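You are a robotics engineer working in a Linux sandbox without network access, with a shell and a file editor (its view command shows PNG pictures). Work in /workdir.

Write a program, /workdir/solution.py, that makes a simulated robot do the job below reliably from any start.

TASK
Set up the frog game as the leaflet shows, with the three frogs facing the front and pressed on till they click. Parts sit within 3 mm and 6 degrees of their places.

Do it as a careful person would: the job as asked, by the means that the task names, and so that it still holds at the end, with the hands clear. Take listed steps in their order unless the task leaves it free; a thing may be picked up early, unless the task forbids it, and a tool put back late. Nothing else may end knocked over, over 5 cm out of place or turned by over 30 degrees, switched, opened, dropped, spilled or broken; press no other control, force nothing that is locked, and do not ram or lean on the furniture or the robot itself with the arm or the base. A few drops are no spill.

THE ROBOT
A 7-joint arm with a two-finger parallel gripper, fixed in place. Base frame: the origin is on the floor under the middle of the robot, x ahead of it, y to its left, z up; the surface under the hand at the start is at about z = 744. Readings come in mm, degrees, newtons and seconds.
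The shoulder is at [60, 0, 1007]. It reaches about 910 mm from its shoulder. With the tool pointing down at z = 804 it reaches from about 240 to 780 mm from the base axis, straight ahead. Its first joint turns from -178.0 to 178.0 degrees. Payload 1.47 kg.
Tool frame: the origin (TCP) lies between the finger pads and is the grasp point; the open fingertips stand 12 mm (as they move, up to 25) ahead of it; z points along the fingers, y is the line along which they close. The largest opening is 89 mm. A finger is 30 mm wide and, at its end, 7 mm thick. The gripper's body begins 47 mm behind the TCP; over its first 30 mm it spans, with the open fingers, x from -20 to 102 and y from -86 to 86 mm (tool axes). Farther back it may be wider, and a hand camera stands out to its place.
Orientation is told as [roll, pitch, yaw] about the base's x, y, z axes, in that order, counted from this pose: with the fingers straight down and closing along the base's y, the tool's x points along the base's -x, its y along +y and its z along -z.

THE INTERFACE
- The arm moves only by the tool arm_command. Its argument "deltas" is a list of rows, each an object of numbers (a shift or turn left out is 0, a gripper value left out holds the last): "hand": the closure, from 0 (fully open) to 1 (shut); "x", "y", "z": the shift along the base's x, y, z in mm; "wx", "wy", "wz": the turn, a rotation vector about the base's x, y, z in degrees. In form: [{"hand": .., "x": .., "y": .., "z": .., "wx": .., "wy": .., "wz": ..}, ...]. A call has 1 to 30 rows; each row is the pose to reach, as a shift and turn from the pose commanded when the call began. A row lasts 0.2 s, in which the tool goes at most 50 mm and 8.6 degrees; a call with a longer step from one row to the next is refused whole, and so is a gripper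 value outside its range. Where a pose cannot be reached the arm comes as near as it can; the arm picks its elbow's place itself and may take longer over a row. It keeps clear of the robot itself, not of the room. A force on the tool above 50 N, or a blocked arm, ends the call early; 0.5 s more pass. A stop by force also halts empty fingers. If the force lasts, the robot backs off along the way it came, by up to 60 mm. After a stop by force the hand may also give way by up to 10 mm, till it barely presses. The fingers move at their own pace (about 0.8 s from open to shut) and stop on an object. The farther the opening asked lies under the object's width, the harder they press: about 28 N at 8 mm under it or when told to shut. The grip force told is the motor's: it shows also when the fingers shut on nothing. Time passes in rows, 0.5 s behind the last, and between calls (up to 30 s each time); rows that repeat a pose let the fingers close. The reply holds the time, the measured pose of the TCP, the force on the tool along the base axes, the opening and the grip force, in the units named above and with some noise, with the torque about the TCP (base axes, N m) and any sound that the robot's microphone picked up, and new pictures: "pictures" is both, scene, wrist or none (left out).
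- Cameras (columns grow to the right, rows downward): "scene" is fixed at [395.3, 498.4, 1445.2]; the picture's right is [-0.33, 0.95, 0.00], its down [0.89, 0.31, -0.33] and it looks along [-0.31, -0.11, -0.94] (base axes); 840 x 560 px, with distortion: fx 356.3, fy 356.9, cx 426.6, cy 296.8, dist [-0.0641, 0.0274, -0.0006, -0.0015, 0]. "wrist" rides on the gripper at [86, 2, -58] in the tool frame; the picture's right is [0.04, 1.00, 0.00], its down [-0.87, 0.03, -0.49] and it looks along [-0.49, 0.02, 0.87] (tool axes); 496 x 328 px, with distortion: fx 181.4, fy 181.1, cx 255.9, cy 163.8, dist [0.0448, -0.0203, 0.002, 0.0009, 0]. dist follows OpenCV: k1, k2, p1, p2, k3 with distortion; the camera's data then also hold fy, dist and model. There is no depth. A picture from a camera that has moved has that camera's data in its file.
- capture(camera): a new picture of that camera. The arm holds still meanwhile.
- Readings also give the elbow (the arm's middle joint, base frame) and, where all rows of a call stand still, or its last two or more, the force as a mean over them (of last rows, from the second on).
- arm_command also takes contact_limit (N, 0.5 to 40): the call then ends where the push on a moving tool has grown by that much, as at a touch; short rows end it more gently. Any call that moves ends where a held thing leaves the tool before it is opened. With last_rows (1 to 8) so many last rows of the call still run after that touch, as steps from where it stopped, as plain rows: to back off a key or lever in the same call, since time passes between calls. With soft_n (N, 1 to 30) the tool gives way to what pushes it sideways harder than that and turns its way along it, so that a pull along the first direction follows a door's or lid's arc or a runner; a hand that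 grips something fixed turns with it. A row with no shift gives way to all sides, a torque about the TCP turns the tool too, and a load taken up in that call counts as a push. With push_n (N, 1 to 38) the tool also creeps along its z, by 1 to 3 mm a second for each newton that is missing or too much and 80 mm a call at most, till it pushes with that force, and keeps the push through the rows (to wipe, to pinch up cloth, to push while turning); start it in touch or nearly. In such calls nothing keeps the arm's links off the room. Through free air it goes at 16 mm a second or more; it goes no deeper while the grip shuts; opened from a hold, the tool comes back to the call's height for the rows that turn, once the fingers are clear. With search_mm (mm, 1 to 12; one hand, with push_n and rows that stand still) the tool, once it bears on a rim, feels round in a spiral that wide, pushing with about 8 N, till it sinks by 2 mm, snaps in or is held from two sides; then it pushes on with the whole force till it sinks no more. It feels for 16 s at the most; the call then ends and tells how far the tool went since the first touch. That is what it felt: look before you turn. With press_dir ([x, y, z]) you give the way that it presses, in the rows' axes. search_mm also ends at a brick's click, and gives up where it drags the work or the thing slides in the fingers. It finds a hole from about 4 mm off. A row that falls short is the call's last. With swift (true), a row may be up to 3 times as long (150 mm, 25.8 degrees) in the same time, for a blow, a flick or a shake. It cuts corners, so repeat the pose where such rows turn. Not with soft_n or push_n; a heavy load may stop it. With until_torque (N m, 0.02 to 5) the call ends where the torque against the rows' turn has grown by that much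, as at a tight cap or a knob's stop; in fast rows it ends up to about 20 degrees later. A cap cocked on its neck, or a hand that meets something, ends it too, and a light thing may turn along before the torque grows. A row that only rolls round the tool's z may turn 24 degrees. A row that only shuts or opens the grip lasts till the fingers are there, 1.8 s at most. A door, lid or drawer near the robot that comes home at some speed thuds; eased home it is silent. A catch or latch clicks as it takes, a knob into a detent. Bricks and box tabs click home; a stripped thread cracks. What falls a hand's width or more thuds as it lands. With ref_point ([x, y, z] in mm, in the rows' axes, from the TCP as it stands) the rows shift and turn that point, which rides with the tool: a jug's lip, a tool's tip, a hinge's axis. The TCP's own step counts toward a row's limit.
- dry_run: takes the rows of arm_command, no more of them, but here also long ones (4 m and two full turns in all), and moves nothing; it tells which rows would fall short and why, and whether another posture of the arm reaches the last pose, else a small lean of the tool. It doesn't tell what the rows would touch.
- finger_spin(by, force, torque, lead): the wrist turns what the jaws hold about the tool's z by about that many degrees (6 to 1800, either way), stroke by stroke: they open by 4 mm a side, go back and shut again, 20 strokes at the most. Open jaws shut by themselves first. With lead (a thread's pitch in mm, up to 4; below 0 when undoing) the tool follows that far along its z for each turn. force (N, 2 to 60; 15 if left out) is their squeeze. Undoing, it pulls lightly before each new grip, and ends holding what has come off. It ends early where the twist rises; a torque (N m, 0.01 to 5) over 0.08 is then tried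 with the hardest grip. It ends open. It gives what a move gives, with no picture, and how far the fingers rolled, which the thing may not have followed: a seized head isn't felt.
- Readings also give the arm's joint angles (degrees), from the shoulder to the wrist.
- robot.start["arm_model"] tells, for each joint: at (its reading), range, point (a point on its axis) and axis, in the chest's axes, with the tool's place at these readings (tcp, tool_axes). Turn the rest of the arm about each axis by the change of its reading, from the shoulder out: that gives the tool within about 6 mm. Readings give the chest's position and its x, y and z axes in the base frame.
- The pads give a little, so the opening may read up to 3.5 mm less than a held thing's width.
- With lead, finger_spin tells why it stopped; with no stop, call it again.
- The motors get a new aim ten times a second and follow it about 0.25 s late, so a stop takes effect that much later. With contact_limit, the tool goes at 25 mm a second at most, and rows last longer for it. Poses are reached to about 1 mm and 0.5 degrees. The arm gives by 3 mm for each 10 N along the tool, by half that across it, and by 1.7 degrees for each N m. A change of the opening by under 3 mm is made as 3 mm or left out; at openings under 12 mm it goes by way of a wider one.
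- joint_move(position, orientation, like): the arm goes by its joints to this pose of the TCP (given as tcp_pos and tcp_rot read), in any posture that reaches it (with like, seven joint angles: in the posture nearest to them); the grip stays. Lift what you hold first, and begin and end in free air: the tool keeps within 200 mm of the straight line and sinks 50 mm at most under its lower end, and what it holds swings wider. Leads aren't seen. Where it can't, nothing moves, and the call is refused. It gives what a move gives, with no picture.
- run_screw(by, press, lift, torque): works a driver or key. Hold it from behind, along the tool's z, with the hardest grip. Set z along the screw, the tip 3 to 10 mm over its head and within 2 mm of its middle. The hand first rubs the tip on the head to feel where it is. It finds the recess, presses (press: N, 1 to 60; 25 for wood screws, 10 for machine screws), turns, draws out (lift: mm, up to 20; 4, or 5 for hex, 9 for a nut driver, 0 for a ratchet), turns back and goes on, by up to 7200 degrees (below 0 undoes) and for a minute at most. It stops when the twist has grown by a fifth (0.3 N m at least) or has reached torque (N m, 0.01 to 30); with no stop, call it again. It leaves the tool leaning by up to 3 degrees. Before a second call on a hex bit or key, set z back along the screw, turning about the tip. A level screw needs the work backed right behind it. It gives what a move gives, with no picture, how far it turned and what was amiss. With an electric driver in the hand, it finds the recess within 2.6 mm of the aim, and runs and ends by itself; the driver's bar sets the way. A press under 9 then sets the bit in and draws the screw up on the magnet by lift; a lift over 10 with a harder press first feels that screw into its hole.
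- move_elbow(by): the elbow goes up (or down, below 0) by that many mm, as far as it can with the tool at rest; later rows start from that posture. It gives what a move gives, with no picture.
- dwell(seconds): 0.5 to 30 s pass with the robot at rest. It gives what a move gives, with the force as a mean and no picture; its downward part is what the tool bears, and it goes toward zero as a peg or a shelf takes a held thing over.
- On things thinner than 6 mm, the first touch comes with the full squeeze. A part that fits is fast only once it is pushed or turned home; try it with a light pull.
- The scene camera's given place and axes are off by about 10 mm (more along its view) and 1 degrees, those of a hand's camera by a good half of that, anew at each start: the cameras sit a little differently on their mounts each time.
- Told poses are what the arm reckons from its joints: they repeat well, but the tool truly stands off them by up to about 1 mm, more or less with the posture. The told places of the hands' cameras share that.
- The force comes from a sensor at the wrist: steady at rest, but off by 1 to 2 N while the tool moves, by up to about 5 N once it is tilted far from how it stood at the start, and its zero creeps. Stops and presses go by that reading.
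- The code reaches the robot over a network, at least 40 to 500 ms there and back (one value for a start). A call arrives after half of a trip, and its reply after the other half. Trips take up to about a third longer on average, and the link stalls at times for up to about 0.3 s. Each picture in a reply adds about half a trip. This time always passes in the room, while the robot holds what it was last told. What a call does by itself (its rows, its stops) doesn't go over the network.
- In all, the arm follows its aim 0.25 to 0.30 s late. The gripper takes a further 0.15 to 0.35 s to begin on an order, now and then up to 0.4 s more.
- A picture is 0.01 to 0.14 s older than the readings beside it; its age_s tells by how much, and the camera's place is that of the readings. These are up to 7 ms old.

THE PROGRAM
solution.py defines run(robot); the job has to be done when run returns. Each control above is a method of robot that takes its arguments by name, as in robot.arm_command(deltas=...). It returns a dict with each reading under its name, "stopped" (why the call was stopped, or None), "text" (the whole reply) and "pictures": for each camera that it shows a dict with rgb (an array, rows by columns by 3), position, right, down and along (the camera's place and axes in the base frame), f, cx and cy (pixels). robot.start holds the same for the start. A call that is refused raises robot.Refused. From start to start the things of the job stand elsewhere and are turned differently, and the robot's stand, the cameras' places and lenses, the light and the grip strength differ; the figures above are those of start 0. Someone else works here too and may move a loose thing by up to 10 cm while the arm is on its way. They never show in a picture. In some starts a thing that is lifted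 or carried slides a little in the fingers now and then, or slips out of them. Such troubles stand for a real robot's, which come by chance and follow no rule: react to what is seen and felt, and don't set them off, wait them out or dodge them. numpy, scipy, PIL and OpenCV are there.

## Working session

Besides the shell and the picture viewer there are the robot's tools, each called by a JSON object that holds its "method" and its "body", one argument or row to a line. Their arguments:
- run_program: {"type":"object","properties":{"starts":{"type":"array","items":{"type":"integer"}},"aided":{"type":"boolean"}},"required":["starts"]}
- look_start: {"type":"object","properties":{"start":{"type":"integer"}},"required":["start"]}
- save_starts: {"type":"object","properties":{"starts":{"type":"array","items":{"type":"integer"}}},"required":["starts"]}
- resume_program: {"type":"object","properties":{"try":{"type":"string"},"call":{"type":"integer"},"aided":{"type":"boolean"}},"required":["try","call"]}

Start 0 reads:
t: 0.0
tcp_pos: [17.9, 395.9, 1039.3]
tcp_rot: [0.0, 0.0, -0.1]
force: [0.0, 0.0, 0.0]
ft_torque: [0.0, 0.0, 0.0]
finger_gap: 89.0
gripper_force: 0.1
joint angles: [95.3, -15.7, 0.7, 121.2, 0.2, 74.4, -84.0]
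elbow: [62.1, -29.0, 1303.1]
chest position: [0.0, -0.0, 1007.0]
chest axes: [[1.0, -0.0005, 0.0], [0.0005, 1.0, 0.0], [0.0, 0.0, 1.0]]
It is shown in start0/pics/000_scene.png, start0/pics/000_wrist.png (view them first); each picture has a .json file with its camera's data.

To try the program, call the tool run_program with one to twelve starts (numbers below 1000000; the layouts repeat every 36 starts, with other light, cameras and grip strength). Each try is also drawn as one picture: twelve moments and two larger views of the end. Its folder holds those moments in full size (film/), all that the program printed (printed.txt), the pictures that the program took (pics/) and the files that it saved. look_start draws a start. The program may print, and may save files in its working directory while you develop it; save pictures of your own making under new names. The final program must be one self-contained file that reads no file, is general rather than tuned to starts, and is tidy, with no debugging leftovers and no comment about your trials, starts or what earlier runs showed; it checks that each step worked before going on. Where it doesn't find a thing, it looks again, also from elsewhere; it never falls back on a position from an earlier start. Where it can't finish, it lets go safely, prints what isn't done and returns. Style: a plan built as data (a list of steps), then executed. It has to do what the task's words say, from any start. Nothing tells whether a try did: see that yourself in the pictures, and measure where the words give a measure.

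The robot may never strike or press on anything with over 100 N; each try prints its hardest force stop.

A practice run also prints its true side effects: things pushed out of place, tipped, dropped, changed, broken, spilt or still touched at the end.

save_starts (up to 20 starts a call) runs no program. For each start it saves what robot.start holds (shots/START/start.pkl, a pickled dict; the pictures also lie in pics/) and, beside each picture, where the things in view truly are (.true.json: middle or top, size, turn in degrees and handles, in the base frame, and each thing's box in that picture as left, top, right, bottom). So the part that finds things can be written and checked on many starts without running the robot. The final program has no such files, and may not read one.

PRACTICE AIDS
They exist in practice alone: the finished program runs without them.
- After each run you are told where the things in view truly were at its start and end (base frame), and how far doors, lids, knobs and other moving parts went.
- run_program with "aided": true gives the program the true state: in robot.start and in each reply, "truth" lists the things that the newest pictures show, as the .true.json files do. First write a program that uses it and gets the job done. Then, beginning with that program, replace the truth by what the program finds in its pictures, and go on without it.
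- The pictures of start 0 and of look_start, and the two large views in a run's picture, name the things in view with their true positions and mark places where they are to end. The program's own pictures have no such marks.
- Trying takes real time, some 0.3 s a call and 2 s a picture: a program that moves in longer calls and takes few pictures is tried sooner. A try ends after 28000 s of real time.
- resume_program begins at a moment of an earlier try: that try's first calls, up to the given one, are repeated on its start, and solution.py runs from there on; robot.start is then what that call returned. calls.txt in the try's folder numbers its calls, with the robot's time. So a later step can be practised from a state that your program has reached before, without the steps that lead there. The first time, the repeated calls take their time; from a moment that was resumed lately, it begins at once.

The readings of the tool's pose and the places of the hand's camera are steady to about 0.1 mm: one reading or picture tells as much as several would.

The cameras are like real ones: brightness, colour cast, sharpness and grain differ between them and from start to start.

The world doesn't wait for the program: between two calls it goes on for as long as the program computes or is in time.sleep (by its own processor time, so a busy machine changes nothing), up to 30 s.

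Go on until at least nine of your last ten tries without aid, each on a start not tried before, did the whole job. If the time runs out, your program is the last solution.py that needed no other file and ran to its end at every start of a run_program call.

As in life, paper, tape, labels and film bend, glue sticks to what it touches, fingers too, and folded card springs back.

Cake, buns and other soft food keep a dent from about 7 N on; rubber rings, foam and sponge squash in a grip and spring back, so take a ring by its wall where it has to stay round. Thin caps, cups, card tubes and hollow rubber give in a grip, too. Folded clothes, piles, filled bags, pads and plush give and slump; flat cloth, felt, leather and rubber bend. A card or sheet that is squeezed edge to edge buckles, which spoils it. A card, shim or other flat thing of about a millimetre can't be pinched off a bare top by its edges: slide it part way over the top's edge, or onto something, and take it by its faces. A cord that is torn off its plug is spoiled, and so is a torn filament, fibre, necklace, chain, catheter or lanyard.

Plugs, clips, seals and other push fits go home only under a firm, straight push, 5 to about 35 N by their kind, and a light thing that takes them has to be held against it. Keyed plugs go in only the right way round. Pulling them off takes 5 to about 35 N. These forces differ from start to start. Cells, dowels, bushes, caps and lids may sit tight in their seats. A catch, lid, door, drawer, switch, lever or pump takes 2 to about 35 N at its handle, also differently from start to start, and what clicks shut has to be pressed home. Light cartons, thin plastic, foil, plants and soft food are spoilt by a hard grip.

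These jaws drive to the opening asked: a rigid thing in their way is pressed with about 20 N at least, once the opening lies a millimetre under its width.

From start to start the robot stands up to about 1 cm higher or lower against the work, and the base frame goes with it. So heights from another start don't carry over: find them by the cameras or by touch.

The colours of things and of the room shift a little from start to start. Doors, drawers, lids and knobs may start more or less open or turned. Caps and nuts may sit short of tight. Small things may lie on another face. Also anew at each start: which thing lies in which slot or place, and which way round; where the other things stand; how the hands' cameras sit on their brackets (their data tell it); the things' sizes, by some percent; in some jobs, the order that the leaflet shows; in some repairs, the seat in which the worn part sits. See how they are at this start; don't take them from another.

```bash
cd /workdir; ls -laR . | head -50; cat start0/pics/*.json
```

```text
.:
total 16
drwxr-xr-x  4 agent agent 4096 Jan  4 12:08 .
drwxr-xr-x 22 root  root  4096 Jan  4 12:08 ..
drwxr-xr-x  2 agent agent 4096 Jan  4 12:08 pics
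drwxr-xr-x  3 agent agent 4096 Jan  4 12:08 start0

./pics:
total 8
drwxr-xr-x 2 agent agent 4096 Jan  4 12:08 .
drwxr-xr-x 4 agent agent 4096 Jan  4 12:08 ..

./start0:
total 12
drwxr-xr-x 3 agent agent 4096 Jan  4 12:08 .
drwxr-xr-x 4 agent agent 4096 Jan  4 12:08 ..
drwxr-xr-x 2 agent agent 4096 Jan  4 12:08 pics

./start0/pics:
total 928
drwxr-xr-x 2 agent agent   4096 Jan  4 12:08 .
drwxr-xr-x 3 agent agent   4096 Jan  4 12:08 ..
-rw-r--r-- 1 agent agent    273 Jan  1  1970 000_scene.json
-rw-r--r-- 1 agent agent 668569 Jan  1  1970 000_scene.png
-rw-r--r-- 1 agent agent    274 Jan  1  1970 000_wrist.json
-rw-r--r-- 1 agent agent 258053 Jan  1  1970 000_wrist.png
{"position": [395.3, 498.4, 1445.2], "right": [-0.3261, 0.9453, 0.0], "down": [0.892, 0.3077, -0.3311], "along": [-0.313, -0.108, -0.9436], "f": 356.3, "cx": 426.6, "cy": 296.8, "fy": 356.9, "dist": [-0.0641, 0.0274, -0.0006, -0.0015, 0], "model": "radial", "age_s": 0.025}{"position": [-68.5, 397.3, 1096.8], "right": [-0.0336, 0.9994, -0.0045], "down": [0.8701, 0.0314, 0.4919], "along": [0.4917, 0.0125, -0.8707], "f": 181.4, "cx": 255.9, "cy": 163.8, "fy": 181.1, "dist": [0.0448, -0.0203, 0.002, 0.0009, 0], "model": "radial", "age_s": 0.042}
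```

View /workdir/start0/pics/000_scene.png

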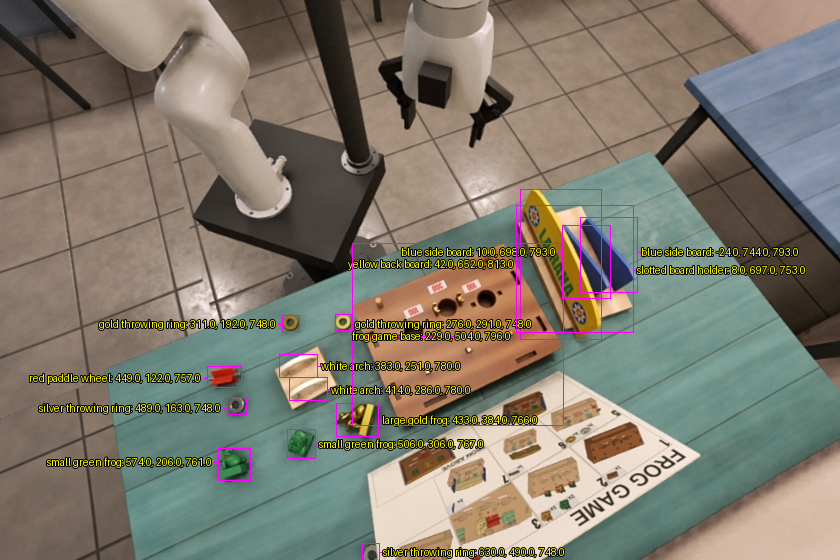

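View /workdir/start0/pics/000_wrist.png

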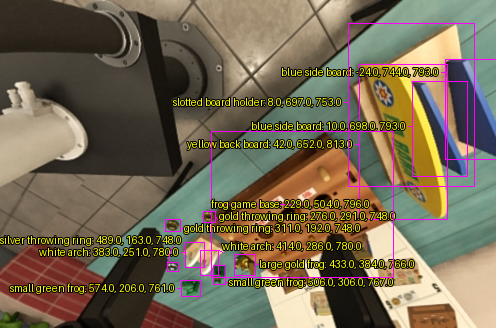

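{"method": "save_starts", "body": {
  "starts": [0,1,2,3,4,5,6,7,8,9,10,11,12,13,14,15,16,17,18,19]
}}

```text
shots/0: start.pkl, pics/000_scene.true.json, pics/000_wrist.true.json
shots/1: start.pkl, pics/000_scene.true.json, pics/000_wrist.true.json
shots/2: start.pkl, pics/000_scene.true.json, pics/000_wrist.true.json
shots/3: start.pkl, pics/000_scene.true.json, pics/000_wrist.true.json
shots/4: start.pkl, pics/000_scene.true.json, pics/000_wrist.true.json
shots/5: start.pkl, pics/000_scene.true.json, pics/000_wrist.true.json
shots/6: start.pkl, pics/000_scene.true.json, pics/000_wrist.true.json
shots/7: start.pkl, pics/000_scene.true.json, pics/000_wrist.true.json
shots/8: start.pkl, pics/000_scene.true.json, pics/000_wrist.true.json
shots/9: start.pkl, pics/000_scene.true.json, pics/000_wrist.true.json
shots/10: start.pkl, pics/000_scene.true.json, pics/000_wrist.true.json
shots/11: start.pkl, pics/000_scene.true.json, pics/000_wrist.true.json
shots/12: start.pkl, pics/000_scene.true.json, pics/000_wrist.true.json
shots/13: start.pkl, pics/000_scene.true.json, pics/000_wrist.true.json
shots/14: start.pkl, pics/000_scene.true.json, pics/000_wrist.true.json
shots/15: start.pkl, pics/000_scene.true.json, pics/000_wrist.true.json
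shots/16: start.pkl, pics/000_scene.true.json, pics/000_wrist.true.json
shots/17: start.pkl, pics/000_scene.true.json, pics/000_wrist.true.json
shots/18: start.pkl, pics/000_scene.true.json, pics/000_wrist.true.json
shots/19: start.pkl, pics/000_scene.true.json, pics/000_wrist.true.json
```

```bash
cd /workdir; ls -R shots | head -30; cat shots/0/pics/*scene*.true.json; nproc; free -g; python3 -c "import cv2, scipy, numpy; print(cv2.__version__, scipy.__version__, numpy.__version__)"; pip list 2>/dev/null
```

```text
shots:
0
1
10
11
12
13
14
15
16
17
18
19
2
3
4
5
6
7
8
9

shots/0:
pics
start.pkl

shots/0/pics:
000_scene.json
000_scene.png
000_scene.true.json
{"time_s": 0.0, "things": [{"name": "yellow back board", "centre": [42.0, 652.0, 813.0], "size": [294.0, 8.0, 126.0], "yaw": -144.0, "tilt": 0, "foot_top_z": [749.0, 876.0], "box": [520, 189, 601, 339]}, {"name": "blue side board", "centre": [10.0, 698.0, 793.0], "size": [161.0, 8.0, 87.0], "yaw": 36.0, "tilt": 0, "foot_top_z": [749.0, 837.0], "box": [562, 225, 610, 298]}, {"name": "blue side board", "centre": [-24.0, 744.0, 793.0], "size": [161.0, 8.0, 87.0], "yaw": 36.0, "tilt": 0, "foot_top_z": [749.0, 837.0], "box": [580, 217, 637, 292]}, {"name": "red paddle wheel", "centre": [449.0, 122.0, 757.0], "size": [61.0, 28.0, 28.0], "yaw": -60.0, "tilt": 0, "foot_top_z": [744.0, 771.0], "box": [207, 366, 241, 387]}, {"name": "white arch", "centre": [383.0, 251.0, 780.0], "size": [67.0, 8.0, 61.0], "yaw": 139.0, "tilt": 0, "foot_top_z": [749.0, 810.0], "box": [279, 354, 317, 377]}, {"name": "white arch", "centre": [414.0, 286.0, 780.0], "size": [67.0, 8.0, 61.0], "yaw": 139.0, "tilt": 0, "foot_top_z": [749.0, 810.0], "box": [289, 377, 327, 400]}, {"name": "gold throwing ring", "centre": [276.0, 291.0, 748.0], "size":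 [31.0, 30.0, 10.0], "yaw": -178.0, "tilt": 0, "foot_top_z": [744.0, 753.0], "box": [335, 314, 351, 330]}, {"name": "gold throwing ring", "centre": [311.0, 192.0, 748.0], "size": [31.0, 30.0, 10.0], "yaw": -132.0, "tilt": 0, "foot_top_z": [744.0, 753.0], "box": [282, 315, 299, 331]}, {"name": "silver throwing ring", "centre": [489.0, 163.0, 748.0], "size": [31.0, 30.0, 10.0], "yaw": -66.0, "tilt": 0, "foot_top_z": [744.0, 753.0], "box": [227, 397, 246, 414]}, {"name": "silver throwing ring", "centre": [630.0, 490.0, 748.0], "size": [31.0, 30.0, 10.0], "yaw": -150.0, "tilt": 0, "foot_top_z": [744.0, 753.0], "box": [362, 543, 379, 566]}, {"name": "large gold frog", "centre": [433.0, 384.0, 766.0], "size": [47.0, 57.0, 61.0], "yaw": -85.0, "tilt": 92, "foot_top_z": [742.0, 791.0], "box": [336, 403, 378, 436]}, {"name": "small green frog", "centre": [506.0, 306.0, 767.0], "size": [34.0, 41.0, 47.0], "yaw": -90.0, "tilt": 0, "foot_top_z": [744.0, 791.0], "box": [287, 429, 315, 458]}, {"name": "small green frog", "centre": [574.0, 206.0, 761.0], "size": [34.0, 41.0, 47.0], "yaw": -142.0, "tilt": 90, "foot_top_z": [744.0, 777.0], "box": [218, 448, 250, 480]}, {"name": "frog game base", "centre": [229.0, 504.0, 796.0], "size": [313.0, 225.0, 104.0], "yaw": -47.0, "tilt": 0, "foot_top_z": [744.0, 847.0], "box": [352, 243, 563, 425]}, {"name": "slotted board holder", "centre": [8.0, 697.0, 753.0], "size": [153.0, 245.0, 20.0], "yaw": -54.0, "tilt": 0, "foot_top_z": [744.0, 763.0], "box": [516, 205, 633, 332]}]}2
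               total        used        free      shared  buff/cache   available
Mem:               3           0           3           0           0           3
Swap:              0           0           0
4.12.0 1.16.1 2.3.5
```

```bash
cd /workdir; python3 -c "
import pickle
d=pickle.load(open('shots/0/start.pkl','rb'))
for k,v in d.items():
    if k=='pictures':
        for c,p in v.items(): print(c,{a:(b if a!='rgb' else b.shape) for a,b in p.items()})
    else: print(k,v)
"
python3 - <<'E'
import json
for s in range(20):
    t=json.load(open(f'/workdir/shots/{s}/pics/000_scene.true.json'))
    print('---',s)
    for x in t['things']:
        print('  ',x['name'],x['centre'],x['size'],x['yaw'],x['tilt'],x['foot_top_z'],{k:v for k,v in x.items() if k not in('name','centre','size','yaw','tilt','foot_top_z','box')})
    if s>=4: break
E
```

```text
stopped None
text t: 0.0
tcp_pos: [17.9, 395.9, 1039.3]
tcp_rot: [0.0, 0.0, -0.1]
force: [0.0, 0.0, 0.0]
ft_torque: [0.0, 0.0, 0.0]
finger_gap: 89.0
gripper_force: 0.1
joint angles: [95.3, -15.7, 0.7, 121.2, 0.2, 74.4, -84.0]
elbow: [62.1, -29.0, 1303.1]
chest position: [0.0, -0.0, 1007.0]
chest axes: [[1.0, -0.0005, 0.0], [0.0005, 1.0, 0.0], [0.0, 0.0, 1.0]]
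t 0.0
tcp_pos [17.9, 395.9, 1039.3]
tcp_rot [0.0, 0.0, -0.1]
force [0.0, 0.0, 0.0]
ft_torque [0.0, 0.0, 0.0]
finger_gap 89.0
gripper_force 0.1
joint angles [95.3, -15.7, 0.7, 121.2, 0.2, 74.4, -84.0]
elbow [62.1, -29.0, 1303.1]
chest position [0.0, -0.0, 1007.0]
chest axes [[1.0, -0.0005, 0.0], [0.0005, 1.0, 0.0], [0.0, 0.0, 1.0]]
scene {'position': array([ 395.3,  498.4, 1445.2]), 'right': array([-0.3261,  0.9453,  0.    ]), 'down': array([ 0.892 ,  0.3077, -0.3311]), 'along': array([-0.313 , -0.108 , -0.9436]), 'f': 356.3, 'cx': 426.6, 'cy': 296.8, 'fy': 356.9, 'dist': array([-0.0641,  0.0274, -0.0006, -0.0015,  0.    ]), 'model': 'radial', 'age_s': 0.025, 'rgb': (560, 840, 3)}
wrist {'position': array([ -68.5,  397.3, 1096.8]), 'right': array([-0.0336,  0.9994, -0.0045]), 'down': array([0.8701, 0.0314, 0.4919]), 'along': array([ 0.4917,  0.0125, -0.8707]), 'f': 181.4, 'cx': 255.9, 'cy': 163.8, 'fy': 181.1, 'dist': array([ 0.0448, -0.0203,  0.002 ,  0.0009,  0.    ]), 'model': 'radial', 'age_s': 0.042, 'rgb': (328, 496, 3)}
arm_model {'at': [95.33, -15.68, 0.68, 121.25, 0.18, 74.45, -84.02], 'range': [[-175.0, 175.0], [-116.0, 118.0], [-175.0, 175.0], [-3.0, 181.0], [-175.0, 175.0], [-95.0, 178.0], [-175.0, 175.0]], 'point': [[60.0, 0.0, 0.0], [60.0, 0.0, 0.0], [67.4, -78.9, 282.1], [62.0, -28.6, 296.3], [25.5, 320.2, 279.0], [25.5, 320.2, 279.0], [17.7, 395.8, 182.0]], 'axis': [[0.0, 0.0, 1.0], [-0.9957, -0.0929, 0.0], [0.0251, -0.2692, 0.9628], [-0.9945, -0.1043, -0.0032], [-0.0996, 0.9582, -0.2684], [-0.9946, -0.1035, -0.0001], [0.0002, -0.0002, -1.0]], 'slides': [False, False, False, False, False, False, False], 'tcp': [17.7, 395.8, 32.2], 'tool_axes': [[-1.0, 0.0007, -0.0002], [0.0007, 1.0, -0.0002], [0.0002, -0.0002, -1.0]]}
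--- 0
   yellow back board [42.0, 652.0, 813.0] [294.0, 8.0, 126.0] -144.0 0 [749.0, 876.0] {}
   blue side board [10.0, 698.0, 793.0] [161.0, 8.0, 87.0] 36.0 0 [749.0, 837.0] {}
   blue side board [-24.0, 744.0, 793.0] [161.0, 8.0, 87.0] 36.0 0 [749.0, 837.0] {}
   red paddle wheel [449.0, 122.0, 757.0] [61.0, 28.0, 28.0] -60.0 0 [744.0, 771.0] {}
   white arch [383.0, 251.0, 780.0] [67.0, 8.0, 61.0] 139.0 0 [749.0, 810.0] {}
   white arch [414.0, 286.0, 780.0] [67.0, 8.0, 61.0] 139.0 0 [749.0, 810.0] {}
   gold throwing ring [276.0, 291.0, 748.0] [31.0, 30.0, 10.0] -178.0 0 [744.0, 753.0] {}
   gold throwing ring [311.0, 192.0, 748.0] [31.0, 30.0, 10.0] -132.0 0 [744.0, 753.0] {}
   silver throwing ring [489.0, 163.0, 748.0] [31.0, 30.0, 10.0] -66.0 0 [744.0, 753.0] {}
   silver throwing ring [630.0, 490.0, 748.0] [31.0, 30.0, 10.0] -150.0 0 [744.0, 753.0] {}
   large gold frog [433.0, 384.0, 766.0] [47.0, 57.0, 61.0] -85.0 92 [742.0, 791.0] {}
   small green frog [506.0, 306.0, 767.0] [34.0, 41.0, 47.0] -90.0 0 [744.0, 791.0] {}
   small green frog [574.0, 206.0, 761.0] [34.0, 41.0, 47.0] -142.0 90 [744.0, 777.0] {}
   frog game base [229.0, 504.0, 796.0] [313.0, 225.0, 104.0] -47.0 0 [744.0, 847.0] {}
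   slotted board holder [8.0, 697.0, 753.0] [153.0, 245.0, 20.0] -54.0 0 [744.0, 763.0] {}
--- 1
   yellow back board [139.0, 611.0, 814.0] [278.0, 7.0, 120.0] -135.0 0 [755.0, 874.0] {}
   blue side board [102.0, 650.0, 796.0] [152.0, 7.0, 83.0] 45.0 0 [755.0, 837.0] {}
   blue side board [64.0, 689.0, 796.0] [152.0, 7.0, 83.0] 45.0 0 [755.0, 837.0] {}
   red paddle wheel [336.0, 192.0, 762.0] [58.0, 26.0, 26.0] -175.0 0 [749.0, 775.0] {}
   white arch [498.0, 155.0, 783.0] [63.0, 7.0, 58.0] 147.0 0 [755.0, 812.0] {}
   white arch [522.0, 192.0, 783.0] [63.0, 7.0, 58.0] 147.0 0 [755.0, 812.0] {}
   gold throwing ring [250.0, 271.0, 754.0] [30.0, 28.0, 9.0] -119.0 0 [749.0, 758.0] {}
   gold throwing ring [415.0, 148.0, 754.0] [30.0, 28.0, 9.0] 166.0 0 [749.0, 758.0] {}
   silver throwing ring [643.0, 144.0, 754.0] [30.0, 28.0, 9.0] 80.0 0 [749.0, 758.0] {}
   silver throwing ring [709.0, 244.0, 754.0] [30.0, 28.0, 9.0] 88.0 0 [749.0, 758.0] {}
   large gold frog [578.0, 366.0, 778.0] [45.0, 54.0, 58.0] 143.0 0 [749.0, 807.0] {}
   small green frog [557.0, 302.0, 771.0] [32.0, 39.0, 45.0] 124.0 0 [749.0, 794.0] {}
   small green frog [604.0, 236.0, 765.0] [32.0, 39.0, 45.0] -29.0 90 [749.0, 781.0] {}
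   arch holder [510.0, 173.0, 758.0] [83.0, 78.0, 19.0] -33.0 0 [749.0, 768.0] {}
--- 2
   yellow back board [130.0, 623.0, 799.0] [279.0, 7.0, 120.0] -133.0 0 [739.0, 859.0] {}
   blue side board [92.0, 660.0, 781.0] [152.0, 7.0, 83.0] 47.0 0 [739.0, 822.0] {}
   blue side board [52.0, 697.0, 781.0] [152.0, 7.0, 83.0] 47.0 0 [739.0, 822.0] {}
   red paddle wheel [415.0, 489.0, 747.0] [58.0, 26.0, 26.0] -13.0 0 [734.0, 760.0] {}
   white arch [397.0, 96.0, 768.0] [63.0, 7.0, 58.0] 153.0 0 [739.0, 797.0] {}
   white arch [417.0, 136.0, 768.0] [63.0, 7.0, 58.0] 153.0 0 [739.0, 797.0] {}
   gold throwing ring [459.0, 246.0, 738.0] [30.0, 28.0, 9.0] -52.0 0 [734.0, 743.0] {}
   gold throwing ring [542.0, 168.0, 738.0] [30.0, 28.0, 9.0] -89.0 0 [734.0, 743.0] {}
   silver throwing ring [455.0, 172.0, 738.0] [30.0, 28.0, 9.0] -84.0 0 [734.0, 743.0] {}
   silver throwing ring [495.0, 52.0, 738.0] [30.0, 28.0, 9.0] 24.0 0 [734.0, 743.0] {}
   large gold frog [492.0, 339.0, 763.0] [45.0, 54.0, 58.0] -54.0 0 [734.0, 792.0] {}
   small green frog [643.0, 287.0, 756.0] [32.0, 39.0, 45.0] -47.0 0 [734.0, 779.0] {}
   small green frog [603.0, -13.0, 750.0] [32.0, 39.0, 45.0] 12.0 90 [734.0, 766.0] {}
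   arch holder [407.0, 116.0, 743.0] [84.0, 78.0, 19.0] -27.0 0 [734.0, 752.0] {}
--- 3
   yellow back board [202.0, 576.0, 816.0] [290.0, 8.0, 125.0] -140.0 0 [753.0, 878.0] {}
   blue side board [168.0, 620.0, 796.0] [158.0, 8.0, 86.0] 40.0 0 [753.0, 839.0] {}
   blue side board [132.0, 663.0, 796.0] [158.0, 8.0, 86.0] 40.0 0 [753.0, 839.0] {}
   red paddle wheel [307.0, 311.0, 761.0] [60.0, 27.0, 27.0] 31.0 0 [747.0, 775.0] {}
   white arch [563.0, 212.0, 783.0] [66.0, 8.0, 60.0] 142.0 0 [753.0, 813.0] {}
   white arch [592.0, 249.0, 783.0] [66.0, 8.0, 60.0] 142.0 0 [753.0, 813.0] {}
   gold throwing ring [475.0, 103.0, 752.0] [31.0, 29.0, 10.0] 105.0 0 [747.0, 757.0] {}
   gold throwing ring [213.0, 407.0, 752.0] [31.0, 29.0, 10.0] 140.0 0 [747.0, 757.0] {}
   silver throwing ring [566.0, 69.0, 752.0] [31.0, 29.0, 10.0] -76.0 0 [747.0, 757.0] {}
   silver throwing ring [578.0, 325.0, 752.0] [31.0, 29.0, 10.0] -30.0 0 [747.0, 757.0] {}
   large gold frog [667.0, 409.0, 778.0] [46.0, 56.0, 61.0] -68.0 0 [747.0, 808.0] {}
   small green frog [728.0, 269.0, 764.0] [33.0, 40.0, 47.0] -129.0 90 [747.0, 781.0] {}
   small green frog [597.0, 124.0, 764.0] [33.0, 40.0, 47.0] 37.0 90 [747.0, 781.0] {}
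   arch holder [577.0, 230.0, 757.0] [87.0, 81.0, 19.0] -38.0 0 [747.0, 767.0] {}
--- 4
   yellow back board [45.0, 592.0, 805.0] [287.0, 8.0, 123.0] -147.0 0 [743.0, 866.0] {}
   blue side board [16.0, 639.0, 786.0] [157.0, 8.0, 85.0] 33.0 0 [743.0, 828.0] {}
   blue side board [-14.0, 686.0, 786.0] [157.0, 8.0, 85.0] 33.0 0 [743.0, 828.0] {}
   red paddle wheel [438.0, 109.0, 751.0] [59.0, 27.0, 27.0] -84.0 0 [737.0, 764.0] {}
   white arch [395.0, 225.0, 773.0] [65.0, 8.0, 59.0] 93.0 0 [743.0, 802.0] {}
   white arch [441.0, 228.0, 773.0] [65.0, 8.0, 59.0] 93.0 0 [743.0, 802.0] {}
   gold throwing ring [563.0, 296.0, 742.0] [31.0, 29.0, 10.0] 68.0 0 [737.0, 747.0] {}
   gold throwing ring [112.0, 361.0, 742.0] [31.0, 29.0, 10.0] 81.0 0 [737.0, 747.0] {}
   silver throwing ring [584.0, 117.0, 742.0] [31.0, 29.0, 10.0] 37.0 0 [737.0, 747.0] {}
   silver throwing ring [516.0, 237.0, 742.0] [31.0, 29.0, 10.0] 21.0 0 [737.0, 747.0] {}
   large gold frog [409.0, 358.0, 760.0] [46.0, 55.0, 60.0] 155.0 92 [736.0, 784.0] {}
   small green frog [486.0, 289.0, 760.0] [33.0, 40.0, 46.0] -67.0 0 [737.0, 784.0] {}
   small green frog [659.0, 327.0, 760.0] [33.0, 40.0, 46.0] -37.0 0 [737.0, 784.0] {}
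   frog game base [235.0, 473.0, 788.0] [306.0, 220.0, 101.0] -48.0 0 [737.0, 839.0] {}
   slotted board holder [14.0, 638.0, 747.0] [149.0, 239.0, 19.0] -57.0 0 [737.0, 756.0] {}
```

```bash
cd /workdir; mkdir -p v; python3 - <<'E'
import cv2, numpy as np
im=cv2.imread('shots/0/pics/000_scene.png')
cv2.imwrite('v/a.png',cv2.resize(im[170:560,190:720],None,fx=3,fy=3,interpolation=cv2.INTER_CUBIC))
ims=[cv2.imread(f'shots/{s}/pics/000_scene.png') for s in range(1,7)]
cv2.imwrite('v/b.png',np.vstack([np.hstack(ims[i:i+2]) for i in (0,2,4)]))
E
```

```text
(no output)
```

View /workdir/v/a.png

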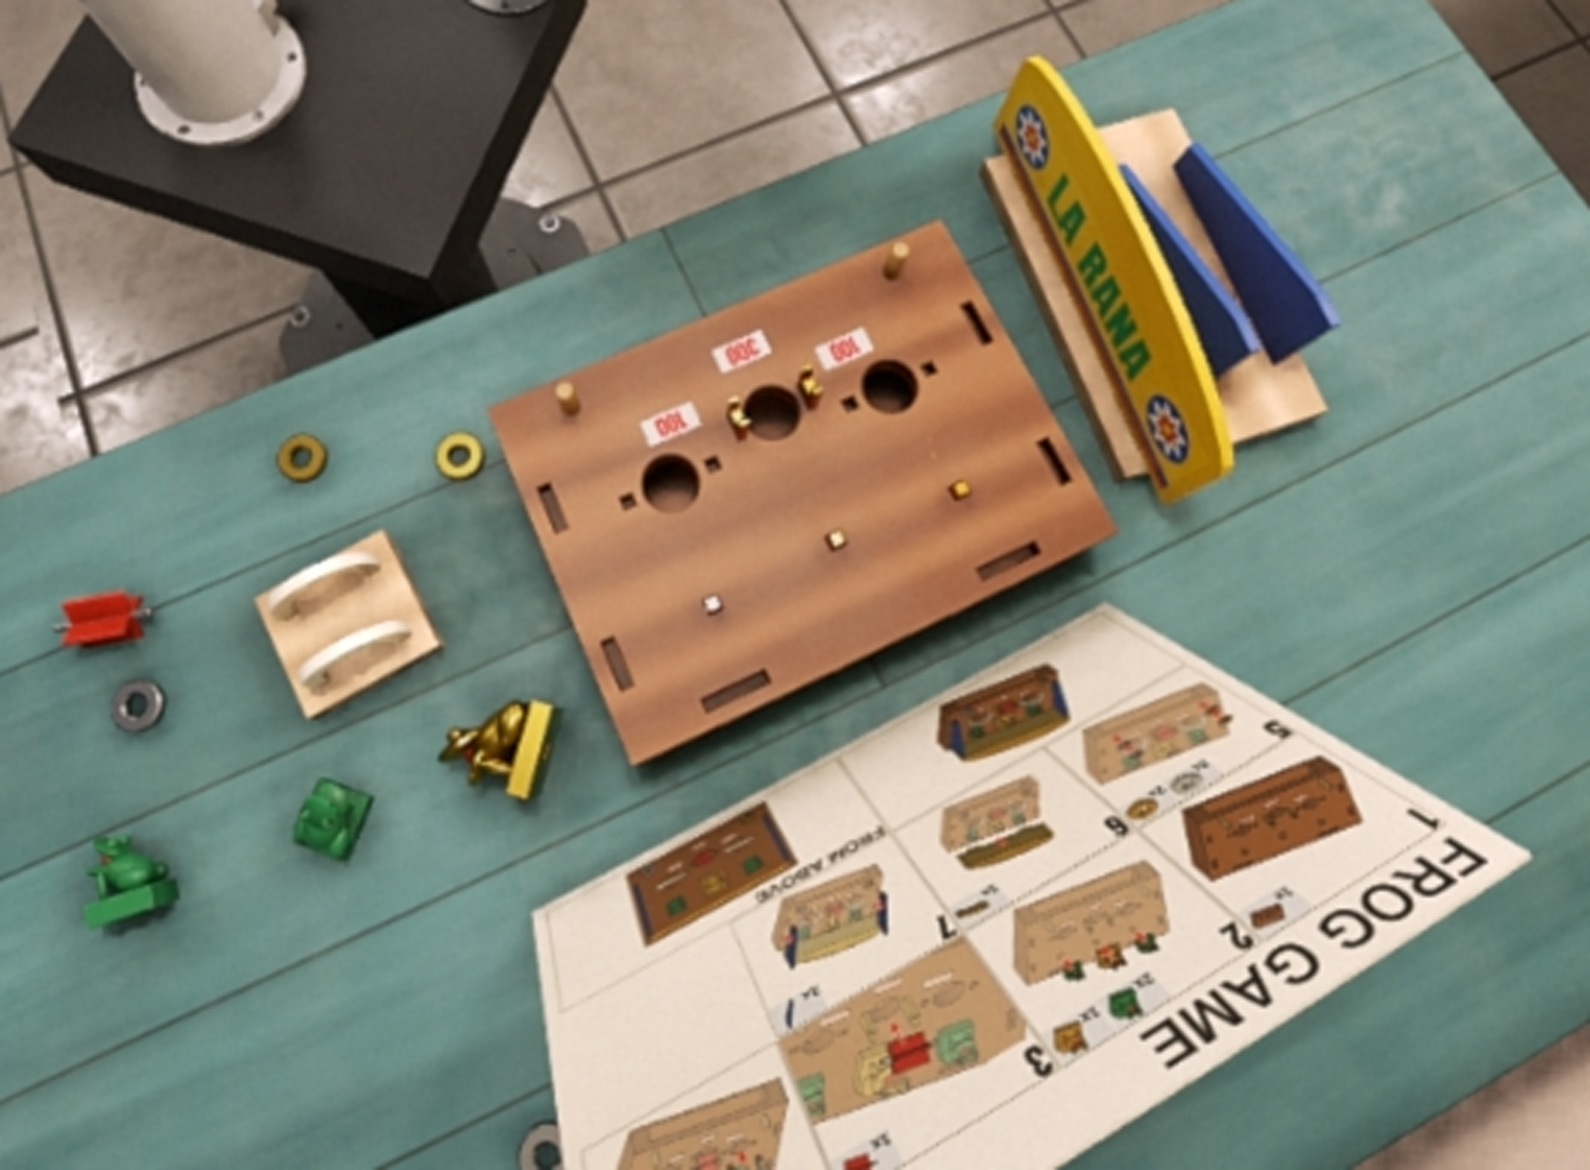

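View /workdir/v/b.png

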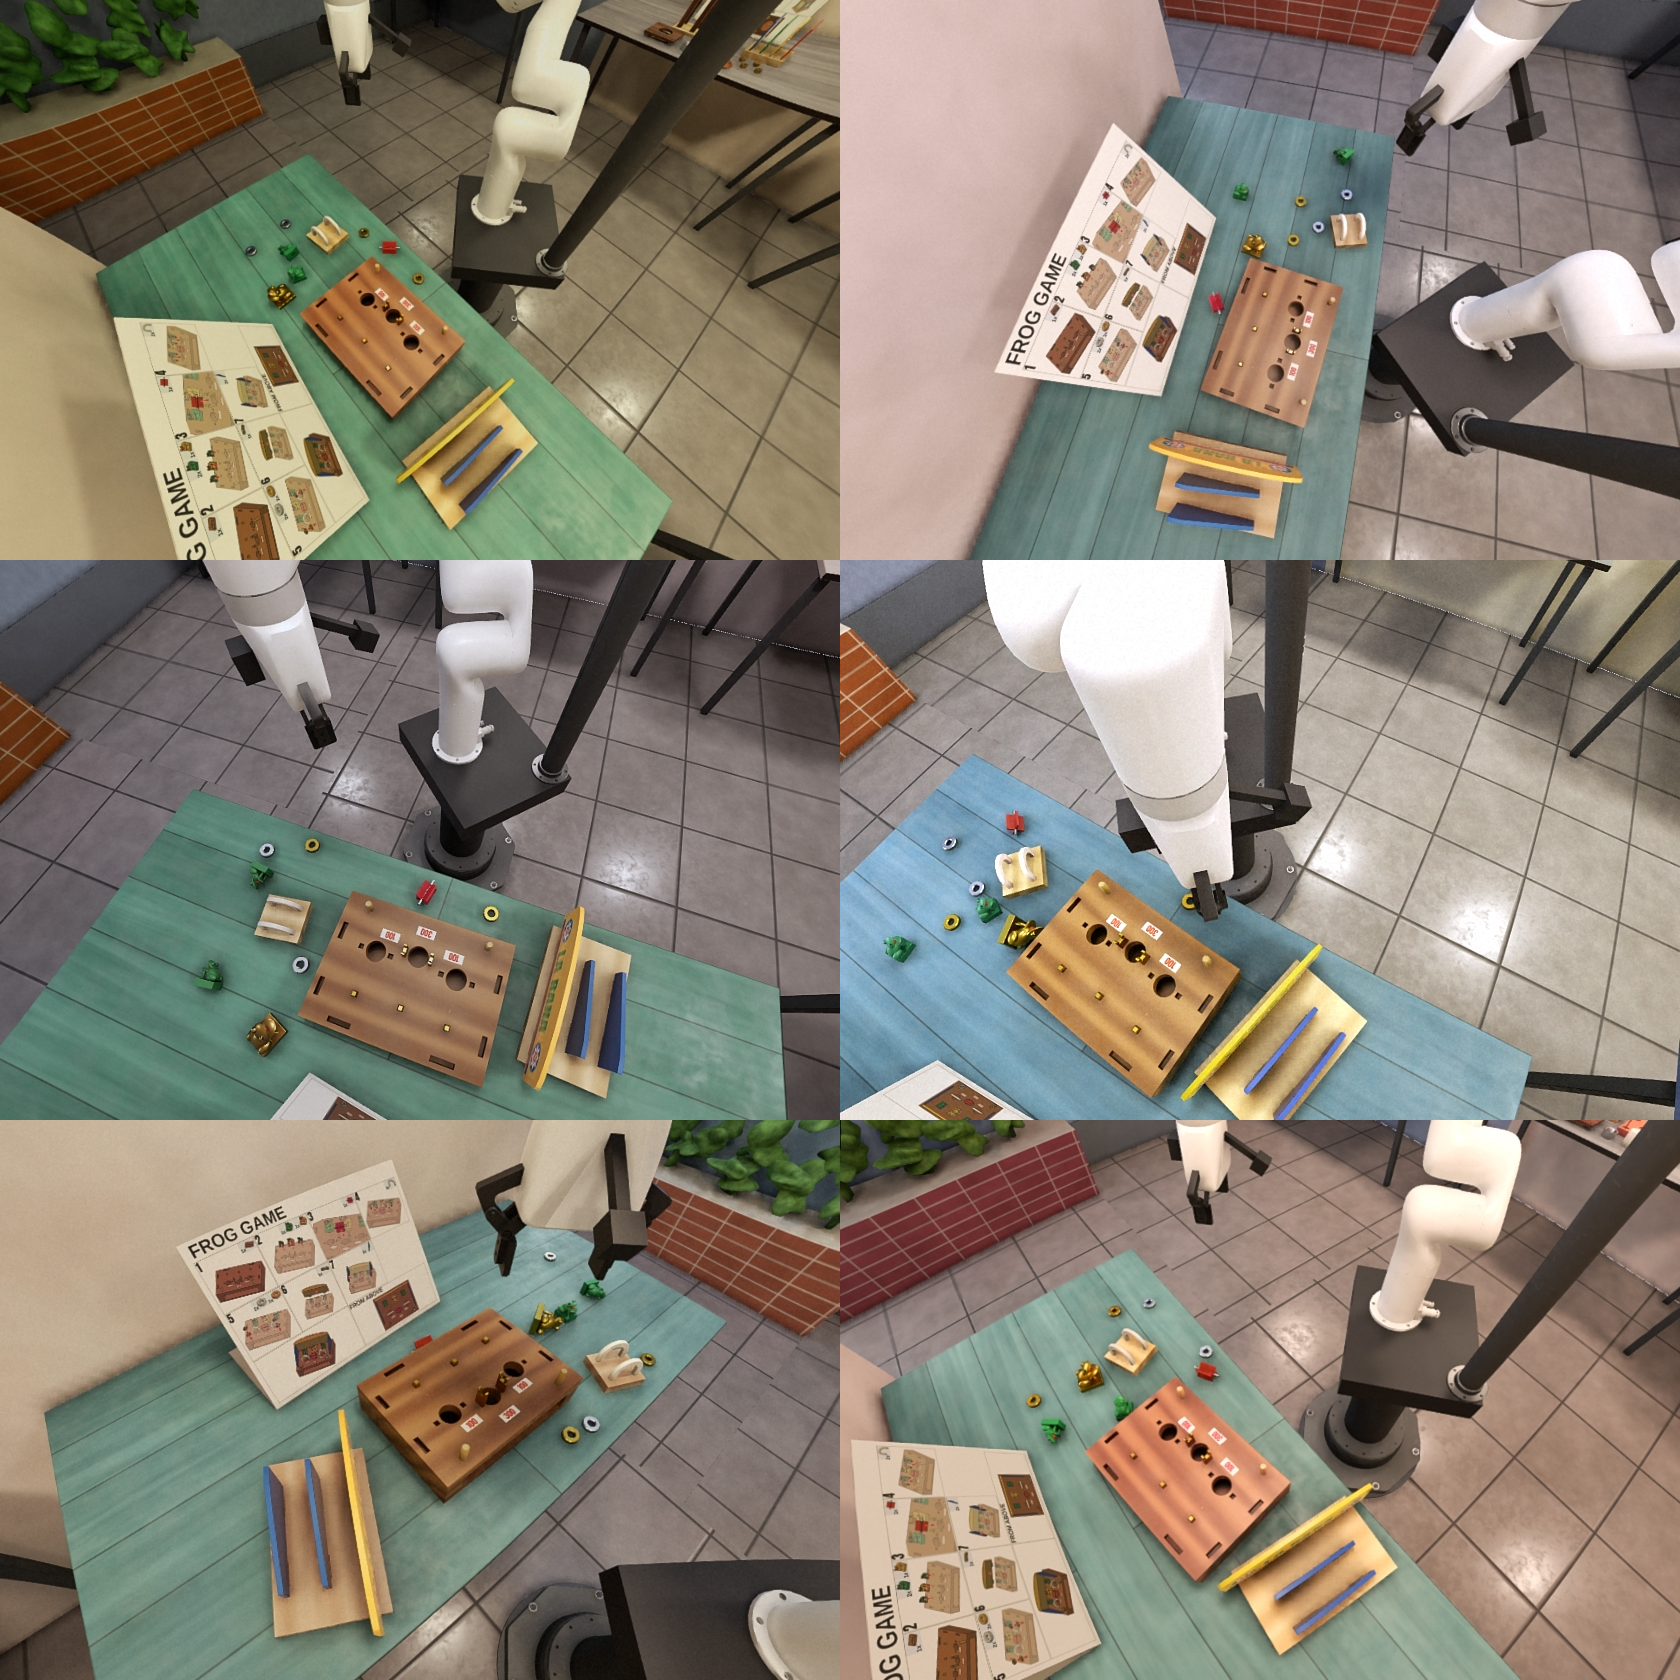

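{"method": "save_starts", "body": {
  "starts": [20,21,22,23,24,25,26,27,28,29,30,31,32,33,34,35]
}}

```text
shots/20: start.pkl, pics/000_scene.true.json, pics/000_wrist.true.json
shots/21: start.pkl, pics/000_scene.true.json, pics/000_wrist.true.json
shots/22: start.pkl, pics/000_scene.true.json, pics/000_wrist.true.json
shots/23: start.pkl, pics/000_scene.true.json, pics/000_wrist.true.json
shots/24: start.pkl, pics/000_scene.true.json, pics/000_wrist.true.json
shots/25: start.pkl, pics/000_scene.true.json, pics/000_wrist.true.json
shots/26: start.pkl, pics/000_scene.true.json, pics/000_wrist.true.json
shots/27: start.pkl, pics/000_scene.true.json, pics/000_wrist.true.json
shots/28: start.pkl, pics/000_scene.true.json, pics/000_wrist.true.json
shots/29: start.pkl, pics/000_scene.true.json, pics/000_wrist.true.json
shots/30: start.pkl, pics/000_scene.true.json, pics/000_wrist.true.json
shots/31: start.pkl, pics/000_scene.true.json, pics/000_wrist.true.json
shots/32: start.pkl, pics/000_scene.true.json, pics/000_wrist.true.json
shots/33: start.pkl, pics/000_scene.true.json, pics/000_wrist.true.json
shots/34: start.pkl, pics/000_scene.true.json, pics/000_wrist.true.json
shots/35: start.pkl, pics/000_scene.true.json, pics/000_wrist.true.json
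```

{"method": "look_start", "body": {
  "start": 5
}}

```text
t: 0.0
tcp_pos: [387.5, 366.9, 1060.4]
tcp_rot: [-0.1, 0.0, 0.0]
force: [0.0, 0.0, 0.0]
ft_torque: [0.0, 0.0, 0.0]
finger_gap: 88.7
gripper_force: 0.1
joint angles: [47.8, 2.5, 0.4, 98.6, -0.1, 78.9, -131.7]
elbow: [104.1, 49.2, 1297.0]
chest position: [-0.2, 0.0, 1007.1]
chest axes: [[1.0, -0.0004, 0.0], [0.0004, 1.0, 0.0], [0.0, 0.0, 1.0]]
pictures: runs/003_start5/pics/000_scene.png, runs/003_start5/pics/000_wrist.png
```

View /workdir/runs/003_start5/pics/000_scene.png

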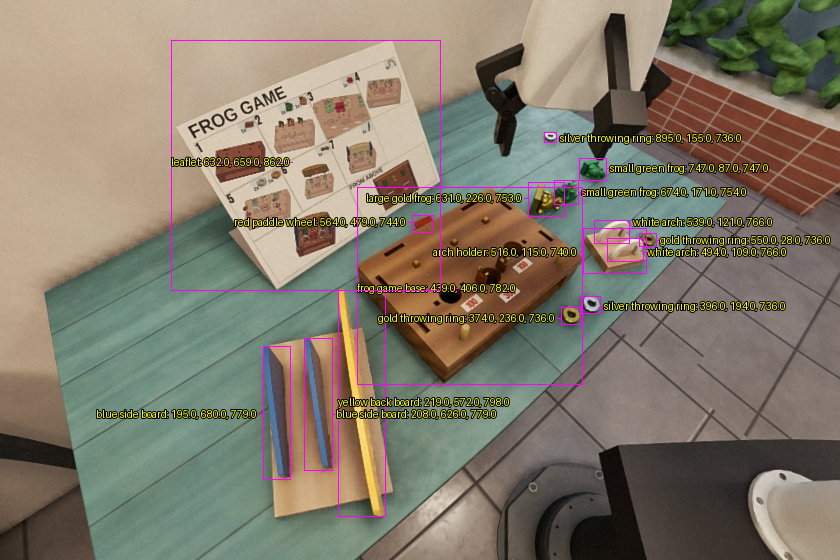

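```bash
cd /workdir; python3 - <<'E'
import cv2, numpy as np, pickle, json
ims=[cv2.resize(cv2.imread(f'shots/{s}/pics/000_scene.png'),None,fx=.66,fy=.66,interpolation=cv2.INTER_AREA) for s in range(7,36)]
for i,im in enumerate(ims): cv2.putText(im,str(i+7),(5,25),0,1,(0,0,255),2)
ims.append(ims[0]*0)
cv2.imwrite('v/a.png',np.vstack([np.hstack(ims[i:i+3]) for i in range(0,15,3)]))
cv2.imwrite('v/b.png',np.vstack([np.hstack(ims[i:i+3]) for i in range(15,30,3)]))
for s in range(36):
    d=pickle.load(open(f'shots/{s}/start.pkl','rb'))
    p=d['pictures']['scene'];w=d['pictures']['wrist']
    print(s,d['tcp_pos'],d['tcp_rot'],p['position'],p['f'],p['rgb'].shape,w['position']-d['tcp_pos'],w['along'],w['f'],w['rgb'].shape,w['model'],p['model'],d['finger_gap'])
E
```

```text
0 [17.9, 395.9, 1039.3] [0.0, 0.0, -0.1] [ 395.3  498.4 1445.2] 356.3 (560, 840, 3) [-86.4   1.4  57.5] [ 0.4917  0.0125 -0.8707] 181.4 (328, 496, 3) radial radial 89.0
1 [410.6, 21.7, 1092.3] [-0.1, -0.1, 0.0] [ 220.8  643.  1450.9] 311.4 (560, 840, 3) [-89.4  -1.3  61.4] [ 0.5093 -0.0393 -0.8597] 175.8 (328, 496, 3) radial radial 88.7
2 [377.2, 106.8, 1091.9] [0.0, 0.0, 0.1] [ 224.   497.6 1434.7] 308.3 (560, 840, 3) [-87.9  -3.3  59.4] [ 0.4709  0.0169 -0.882 ] 207.2 (328, 496, 3) radial radial 88.9
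3 [374.7, 113.0, 1098.4] [0.0, 0.0, 0.0] [ 397.1  494.3 1449.4] 365.2 (560, 840, 3) [-90.5   3.5  58.5] [ 0.4628 -0.0137 -0.8864] 182.0 (328, 496, 3) radial radial 88.9
4 [62.0, 441.4, 1049.8] [0.0, 0.0, 0.0] [  48.5  643.4 1439.4] 408.9 (560, 840, 3) [-93.6  -2.4  61.7] [ 0.5544 -0.0575 -0.8303] 173.9 (328, 496, 3) radial radial 88.8
5 [387.5, 366.9, 1060.4] [-0.1, 0.0, 0.0] [  58.9  500.1 1274.2] 370.1 (560, 840, 3) [-84.4  -1.1  57.5] [ 0.449   0.0318 -0.893 ] 205.3 (328, 496, 3) radial radial 88.7
6 [454.4, 63.5, 1012.8] [0.0, 0.0, -0.1] [ 221.5  642.9 1433.1] 391.3 (560, 840, 3) [-89.4   1.4  57.2] [ 0.5607  0.0152 -0.8279] 186.8 (328, 496, 3) radial radial 88.7
7 [379.9, 94.4, 1103.1] [0.1, 0.0, 0.0] [  55.4  497.2 1436.5] 293.4 (560, 840, 3) [-88.2  -4.   58.3] [ 0.4666  0.0595 -0.8825] 166.3 (328, 496, 3) radial radial 88.9
8 [396.6, 357.2, 1053.7] [0.0, 0.0, -0.1] [ 394.1  643.7 1435.4] 402.4 (560, 840, 3) [-94.9   3.9  62.8] [ 0.445   0.0546 -0.8939] 154.8 (328, 496, 3) radial radial 88.8
9 [193.8, 415.2, 1017.7] [0.0, 0.0, 0.0] [ 399.2  645.1 1282.1] 307.0 (560, 840, 3) [-92.9   0.2  59.1] [ 0.5816  0.0471 -0.8121] 185.4 (328, 496, 3) radial radial 88.8
10 [366.2, 344.5, 1121.2] [0.0, 0.0, 0.0] [  52.5  643.8 1451.1] 332.1 (560, 840, 3) [-88.8   6.1  61.3] [ 0.5155  0.0488 -0.8555] 158.9 (328, 496, 3) radial radial 88.9
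11 [44.8, 366.8, 1067.0] [0.0, 0.0, 0.0] [ 393.5  647.5 1436.7] 302.3 (560, 840, 3) [-85.7  -4.   57.8] [ 0.57    0.0548 -0.8199] 131.7 (328, 496, 3) radial radial 88.8
12 [261.6, -442.7, 1017.3] [0.0, 0.0, 0.0] [ 393.7 -644.3 1437.4] 377.2 (560, 840, 3) [-85.    1.5  58.2] [ 0.5744  0.0277 -0.8181] 125.1 (328, 496, 3) radial radial 88.8
13 [386.1, 243.0, 1095.1] [0.0, 0.0, 0.0] [ 219.9  642.3 1292.6] 314.5 (560, 840, 3) [-91.3   4.9  57.2] [ 0.5194 -0.0074 -0.8546] 158.8 (328, 496, 3) radial radial 88.7
14 [95.3, 515.9, 1077.5] [0.0, 0.0, 0.0] [ 219.2  646.  1439.1] 475.1 (560, 840, 3) [-90.6   5.4  58.3] [ 0.5606 -0.0638 -0.8256] 144.1 (328, 496, 3) radial radial 88.9
15 [453.3, -52.6, 1088.1] [0.0, -0.2, 0.0] [ 225.3  494.3 1440.3] 425.9 (560, 840, 3) [-86.   -5.3  56.6] [ 0.537   0.0373 -0.8428] 157.9 (328, 496, 3) radial radial 88.8
16 [335.2, 332.7, 1127.2] [-0.1, 0.0, 0.0] [ 403.5  497.7 1449.8] 331.8 (560, 840, 3) [-90.9   4.   57.3] [ 0.5031  0.0457 -0.863 ] 166.6 (328, 496, 3) radial radial 88.8
17 [370.3, 127.0, 1093.1] [-0.1, 0.0, 0.0] [ 397.8  641.8 1282.4] 337.2 (560, 840, 3) [-89.   -3.9  57.4] [ 0.4691  0.0546 -0.8814] 140.9 (328, 496, 3) radial radial 88.8
18 [371.0, -43.6, 1076.5] [-0.1, 0.0, 0.0] [ 395.9  642.9 1445.6] 416.7 (560, 840, 3) [-94.    6.5  59.6] [ 0.5118  0.0501 -0.8576] 138.3 (328, 496, 3) radial radial 88.9
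19 [162.8, 395.9, 1044.5] [-0.1, 0.0, 0.2] [  49.1  645.4 1431.7] 379.6 (560, 840, 3) [-85.7  -5.1  57.5] [ 0.5128  0.0518 -0.8569] 156.2 (328, 496, 3) radial radial 88.8
20 [240.9, 269.0, 1063.5] [0.0, 0.0, 0.0] [ 396.9  495.1 1433.7] 482.2 (560, 840, 3) [-85.3  -4.   57.8] [ 0.5114 -0.0443 -0.8582] 206.5 (328, 496, 3) radial radial 88.7
21 [222.5, 390.5, 1067.4] [0.0, 0.0, 0.0] [ 215.1 -636.5 1450.4] 316.9 (560, 840, 3) [-93.2  -0.2  58.7] [ 0.4894  0.0055 -0.8721] 166.9 (328, 496, 3) radial radial 88.8
22 [402.5, 228.0, 1056.5] [0.0, 0.1, -0.1] [  58.8  496.2 1285.5] 378.8 (560, 840, 3) [-91.   -6.4  57.1] [ 0.4622  0.02   -0.8866] 194.7 (328, 496, 3) radial radial 88.7
23 [273.6, 263.3, 1034.3] [0.0, 0.0, -0.1] [  53.1  646.  1288.1] 308.3 (560, 840, 3) [-92.8  -2.3  56.3] [ 0.5302  0.0665 -0.8453] 165.8 (328, 496, 3) radial radial 88.8
24 [464.1, -208.9, 1047.3] [0.0, 0.0, 0.1] [ 407.5  641.9 1295.4] 454.0 (560, 840, 3) [-92.1  -5.6  59. ] [ 0.4568  0.0403 -0.8887] 157.3 (328, 496, 3) radial radial 88.9
25 [415.3, 203.8, 1025.3] [0.0, 0.0, 0.1] [  57.6  647.6 1283.3] 337.2 (560, 840, 3) [-93.1   1.9  61.9] [ 0.4495 -0.0178 -0.8931] 187.3 (328, 496, 3) radial radial 88.7
26 [427.4, 319.8, 1009.0] [0.0, 0.0, 0.0] [  54.   498.3 1434.3] 380.5 (560, 840, 3) [-89.7  -6.3  58.7] [ 0.5278  0.0166 -0.8492] 142.8 (328, 496, 3) radial radial 88.8
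27 [413.6, 26.1, 1106.2] [0.1, 0.0, 0.2] [  68.3  502.8 1431.6] 293.4 (560, 840, 3) [-88.2  -1.4  57.3] [ 0.5805  0.0368 -0.8134] 162.0 (328, 496, 3) radial radial 88.8
28 [374.6, 112.9, 1062.2] [-0.1, 0.1, 0.0] [ 223.5 -491.  1435. ] 448.1 (560, 840, 3) [-87.2   0.2  58.3] [ 0.4383 -0.0037 -0.8989] 161.2 (328, 496, 3) radial radial 88.8
29 [337.5, 318.2, 1113.1] [0.0, 0.0, 0.1] [ 401.9  645.  1446.3] 431.4 (560, 840, 3) [-92.4  -4.   57.9] [ 0.5717  0.0596 -0.8183] 153.6 (328, 496, 3) radial radial 88.8
30 [392.6, 361.6, 1089.5] [0.0, 0.0, 0.0] [  54.6  506.3 1283.3] 311.4 (560, 840, 3) [-93.9  -5.5  61.1] [ 0.5156  0.0223 -0.8565] 166.1 (328, 496, 3) radial radial 88.8
31 [420.6, 108.3, 1032.4] [0.1, -0.1, -0.1] [ 219.5  643.2 1437. ] 332.2 (560, 840, 3) [-91.    0.2  59.8] [ 0.5218 -0.033  -0.8525] 158.1 (328, 496, 3) radial radial 88.8
32 [376.4, -108.1, 1116.4] [0.1, 0.3, 0.2] [ 227.1  644.4 1451.2] 317.7 (560, 840, 3) [-90.8   0.4  61.1] [ 0.5473 -0.032  -0.8363] 140.5 (328, 496, 3) radial radial 88.7
33 [498.1, 4.6, 1035.8] [-0.2, 0.0, -0.1] [ 224.6  646.8 1440.5] 314.5 (560, 840, 3) [-84.8  -4.5  56.9] [ 0.4521 -0.0667 -0.8895] 184.3 (328, 496, 3) radial radial 88.8
34 [166.5, 506.9, 1058.7] [0.1, 0.1, 0.1] [ 398.2  496.1 1443.9] 446.9 (560, 840, 3) [-88.5   1.1  61.8] [ 0.562   0.0325 -0.8265] 139.7 (328, 496, 3) radial radial 88.7
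35 [192.9, 420.4, 1060.1] [0.0, 0.0, 0.0] [ 217.4 -487.8 1444.2] 451.1 (560, 840, 3) [-85.3   2.9  55.7] [ 0.5727  0.0011 -0.8198] 160.2 (328, 496, 3) radial radial 88.7
```

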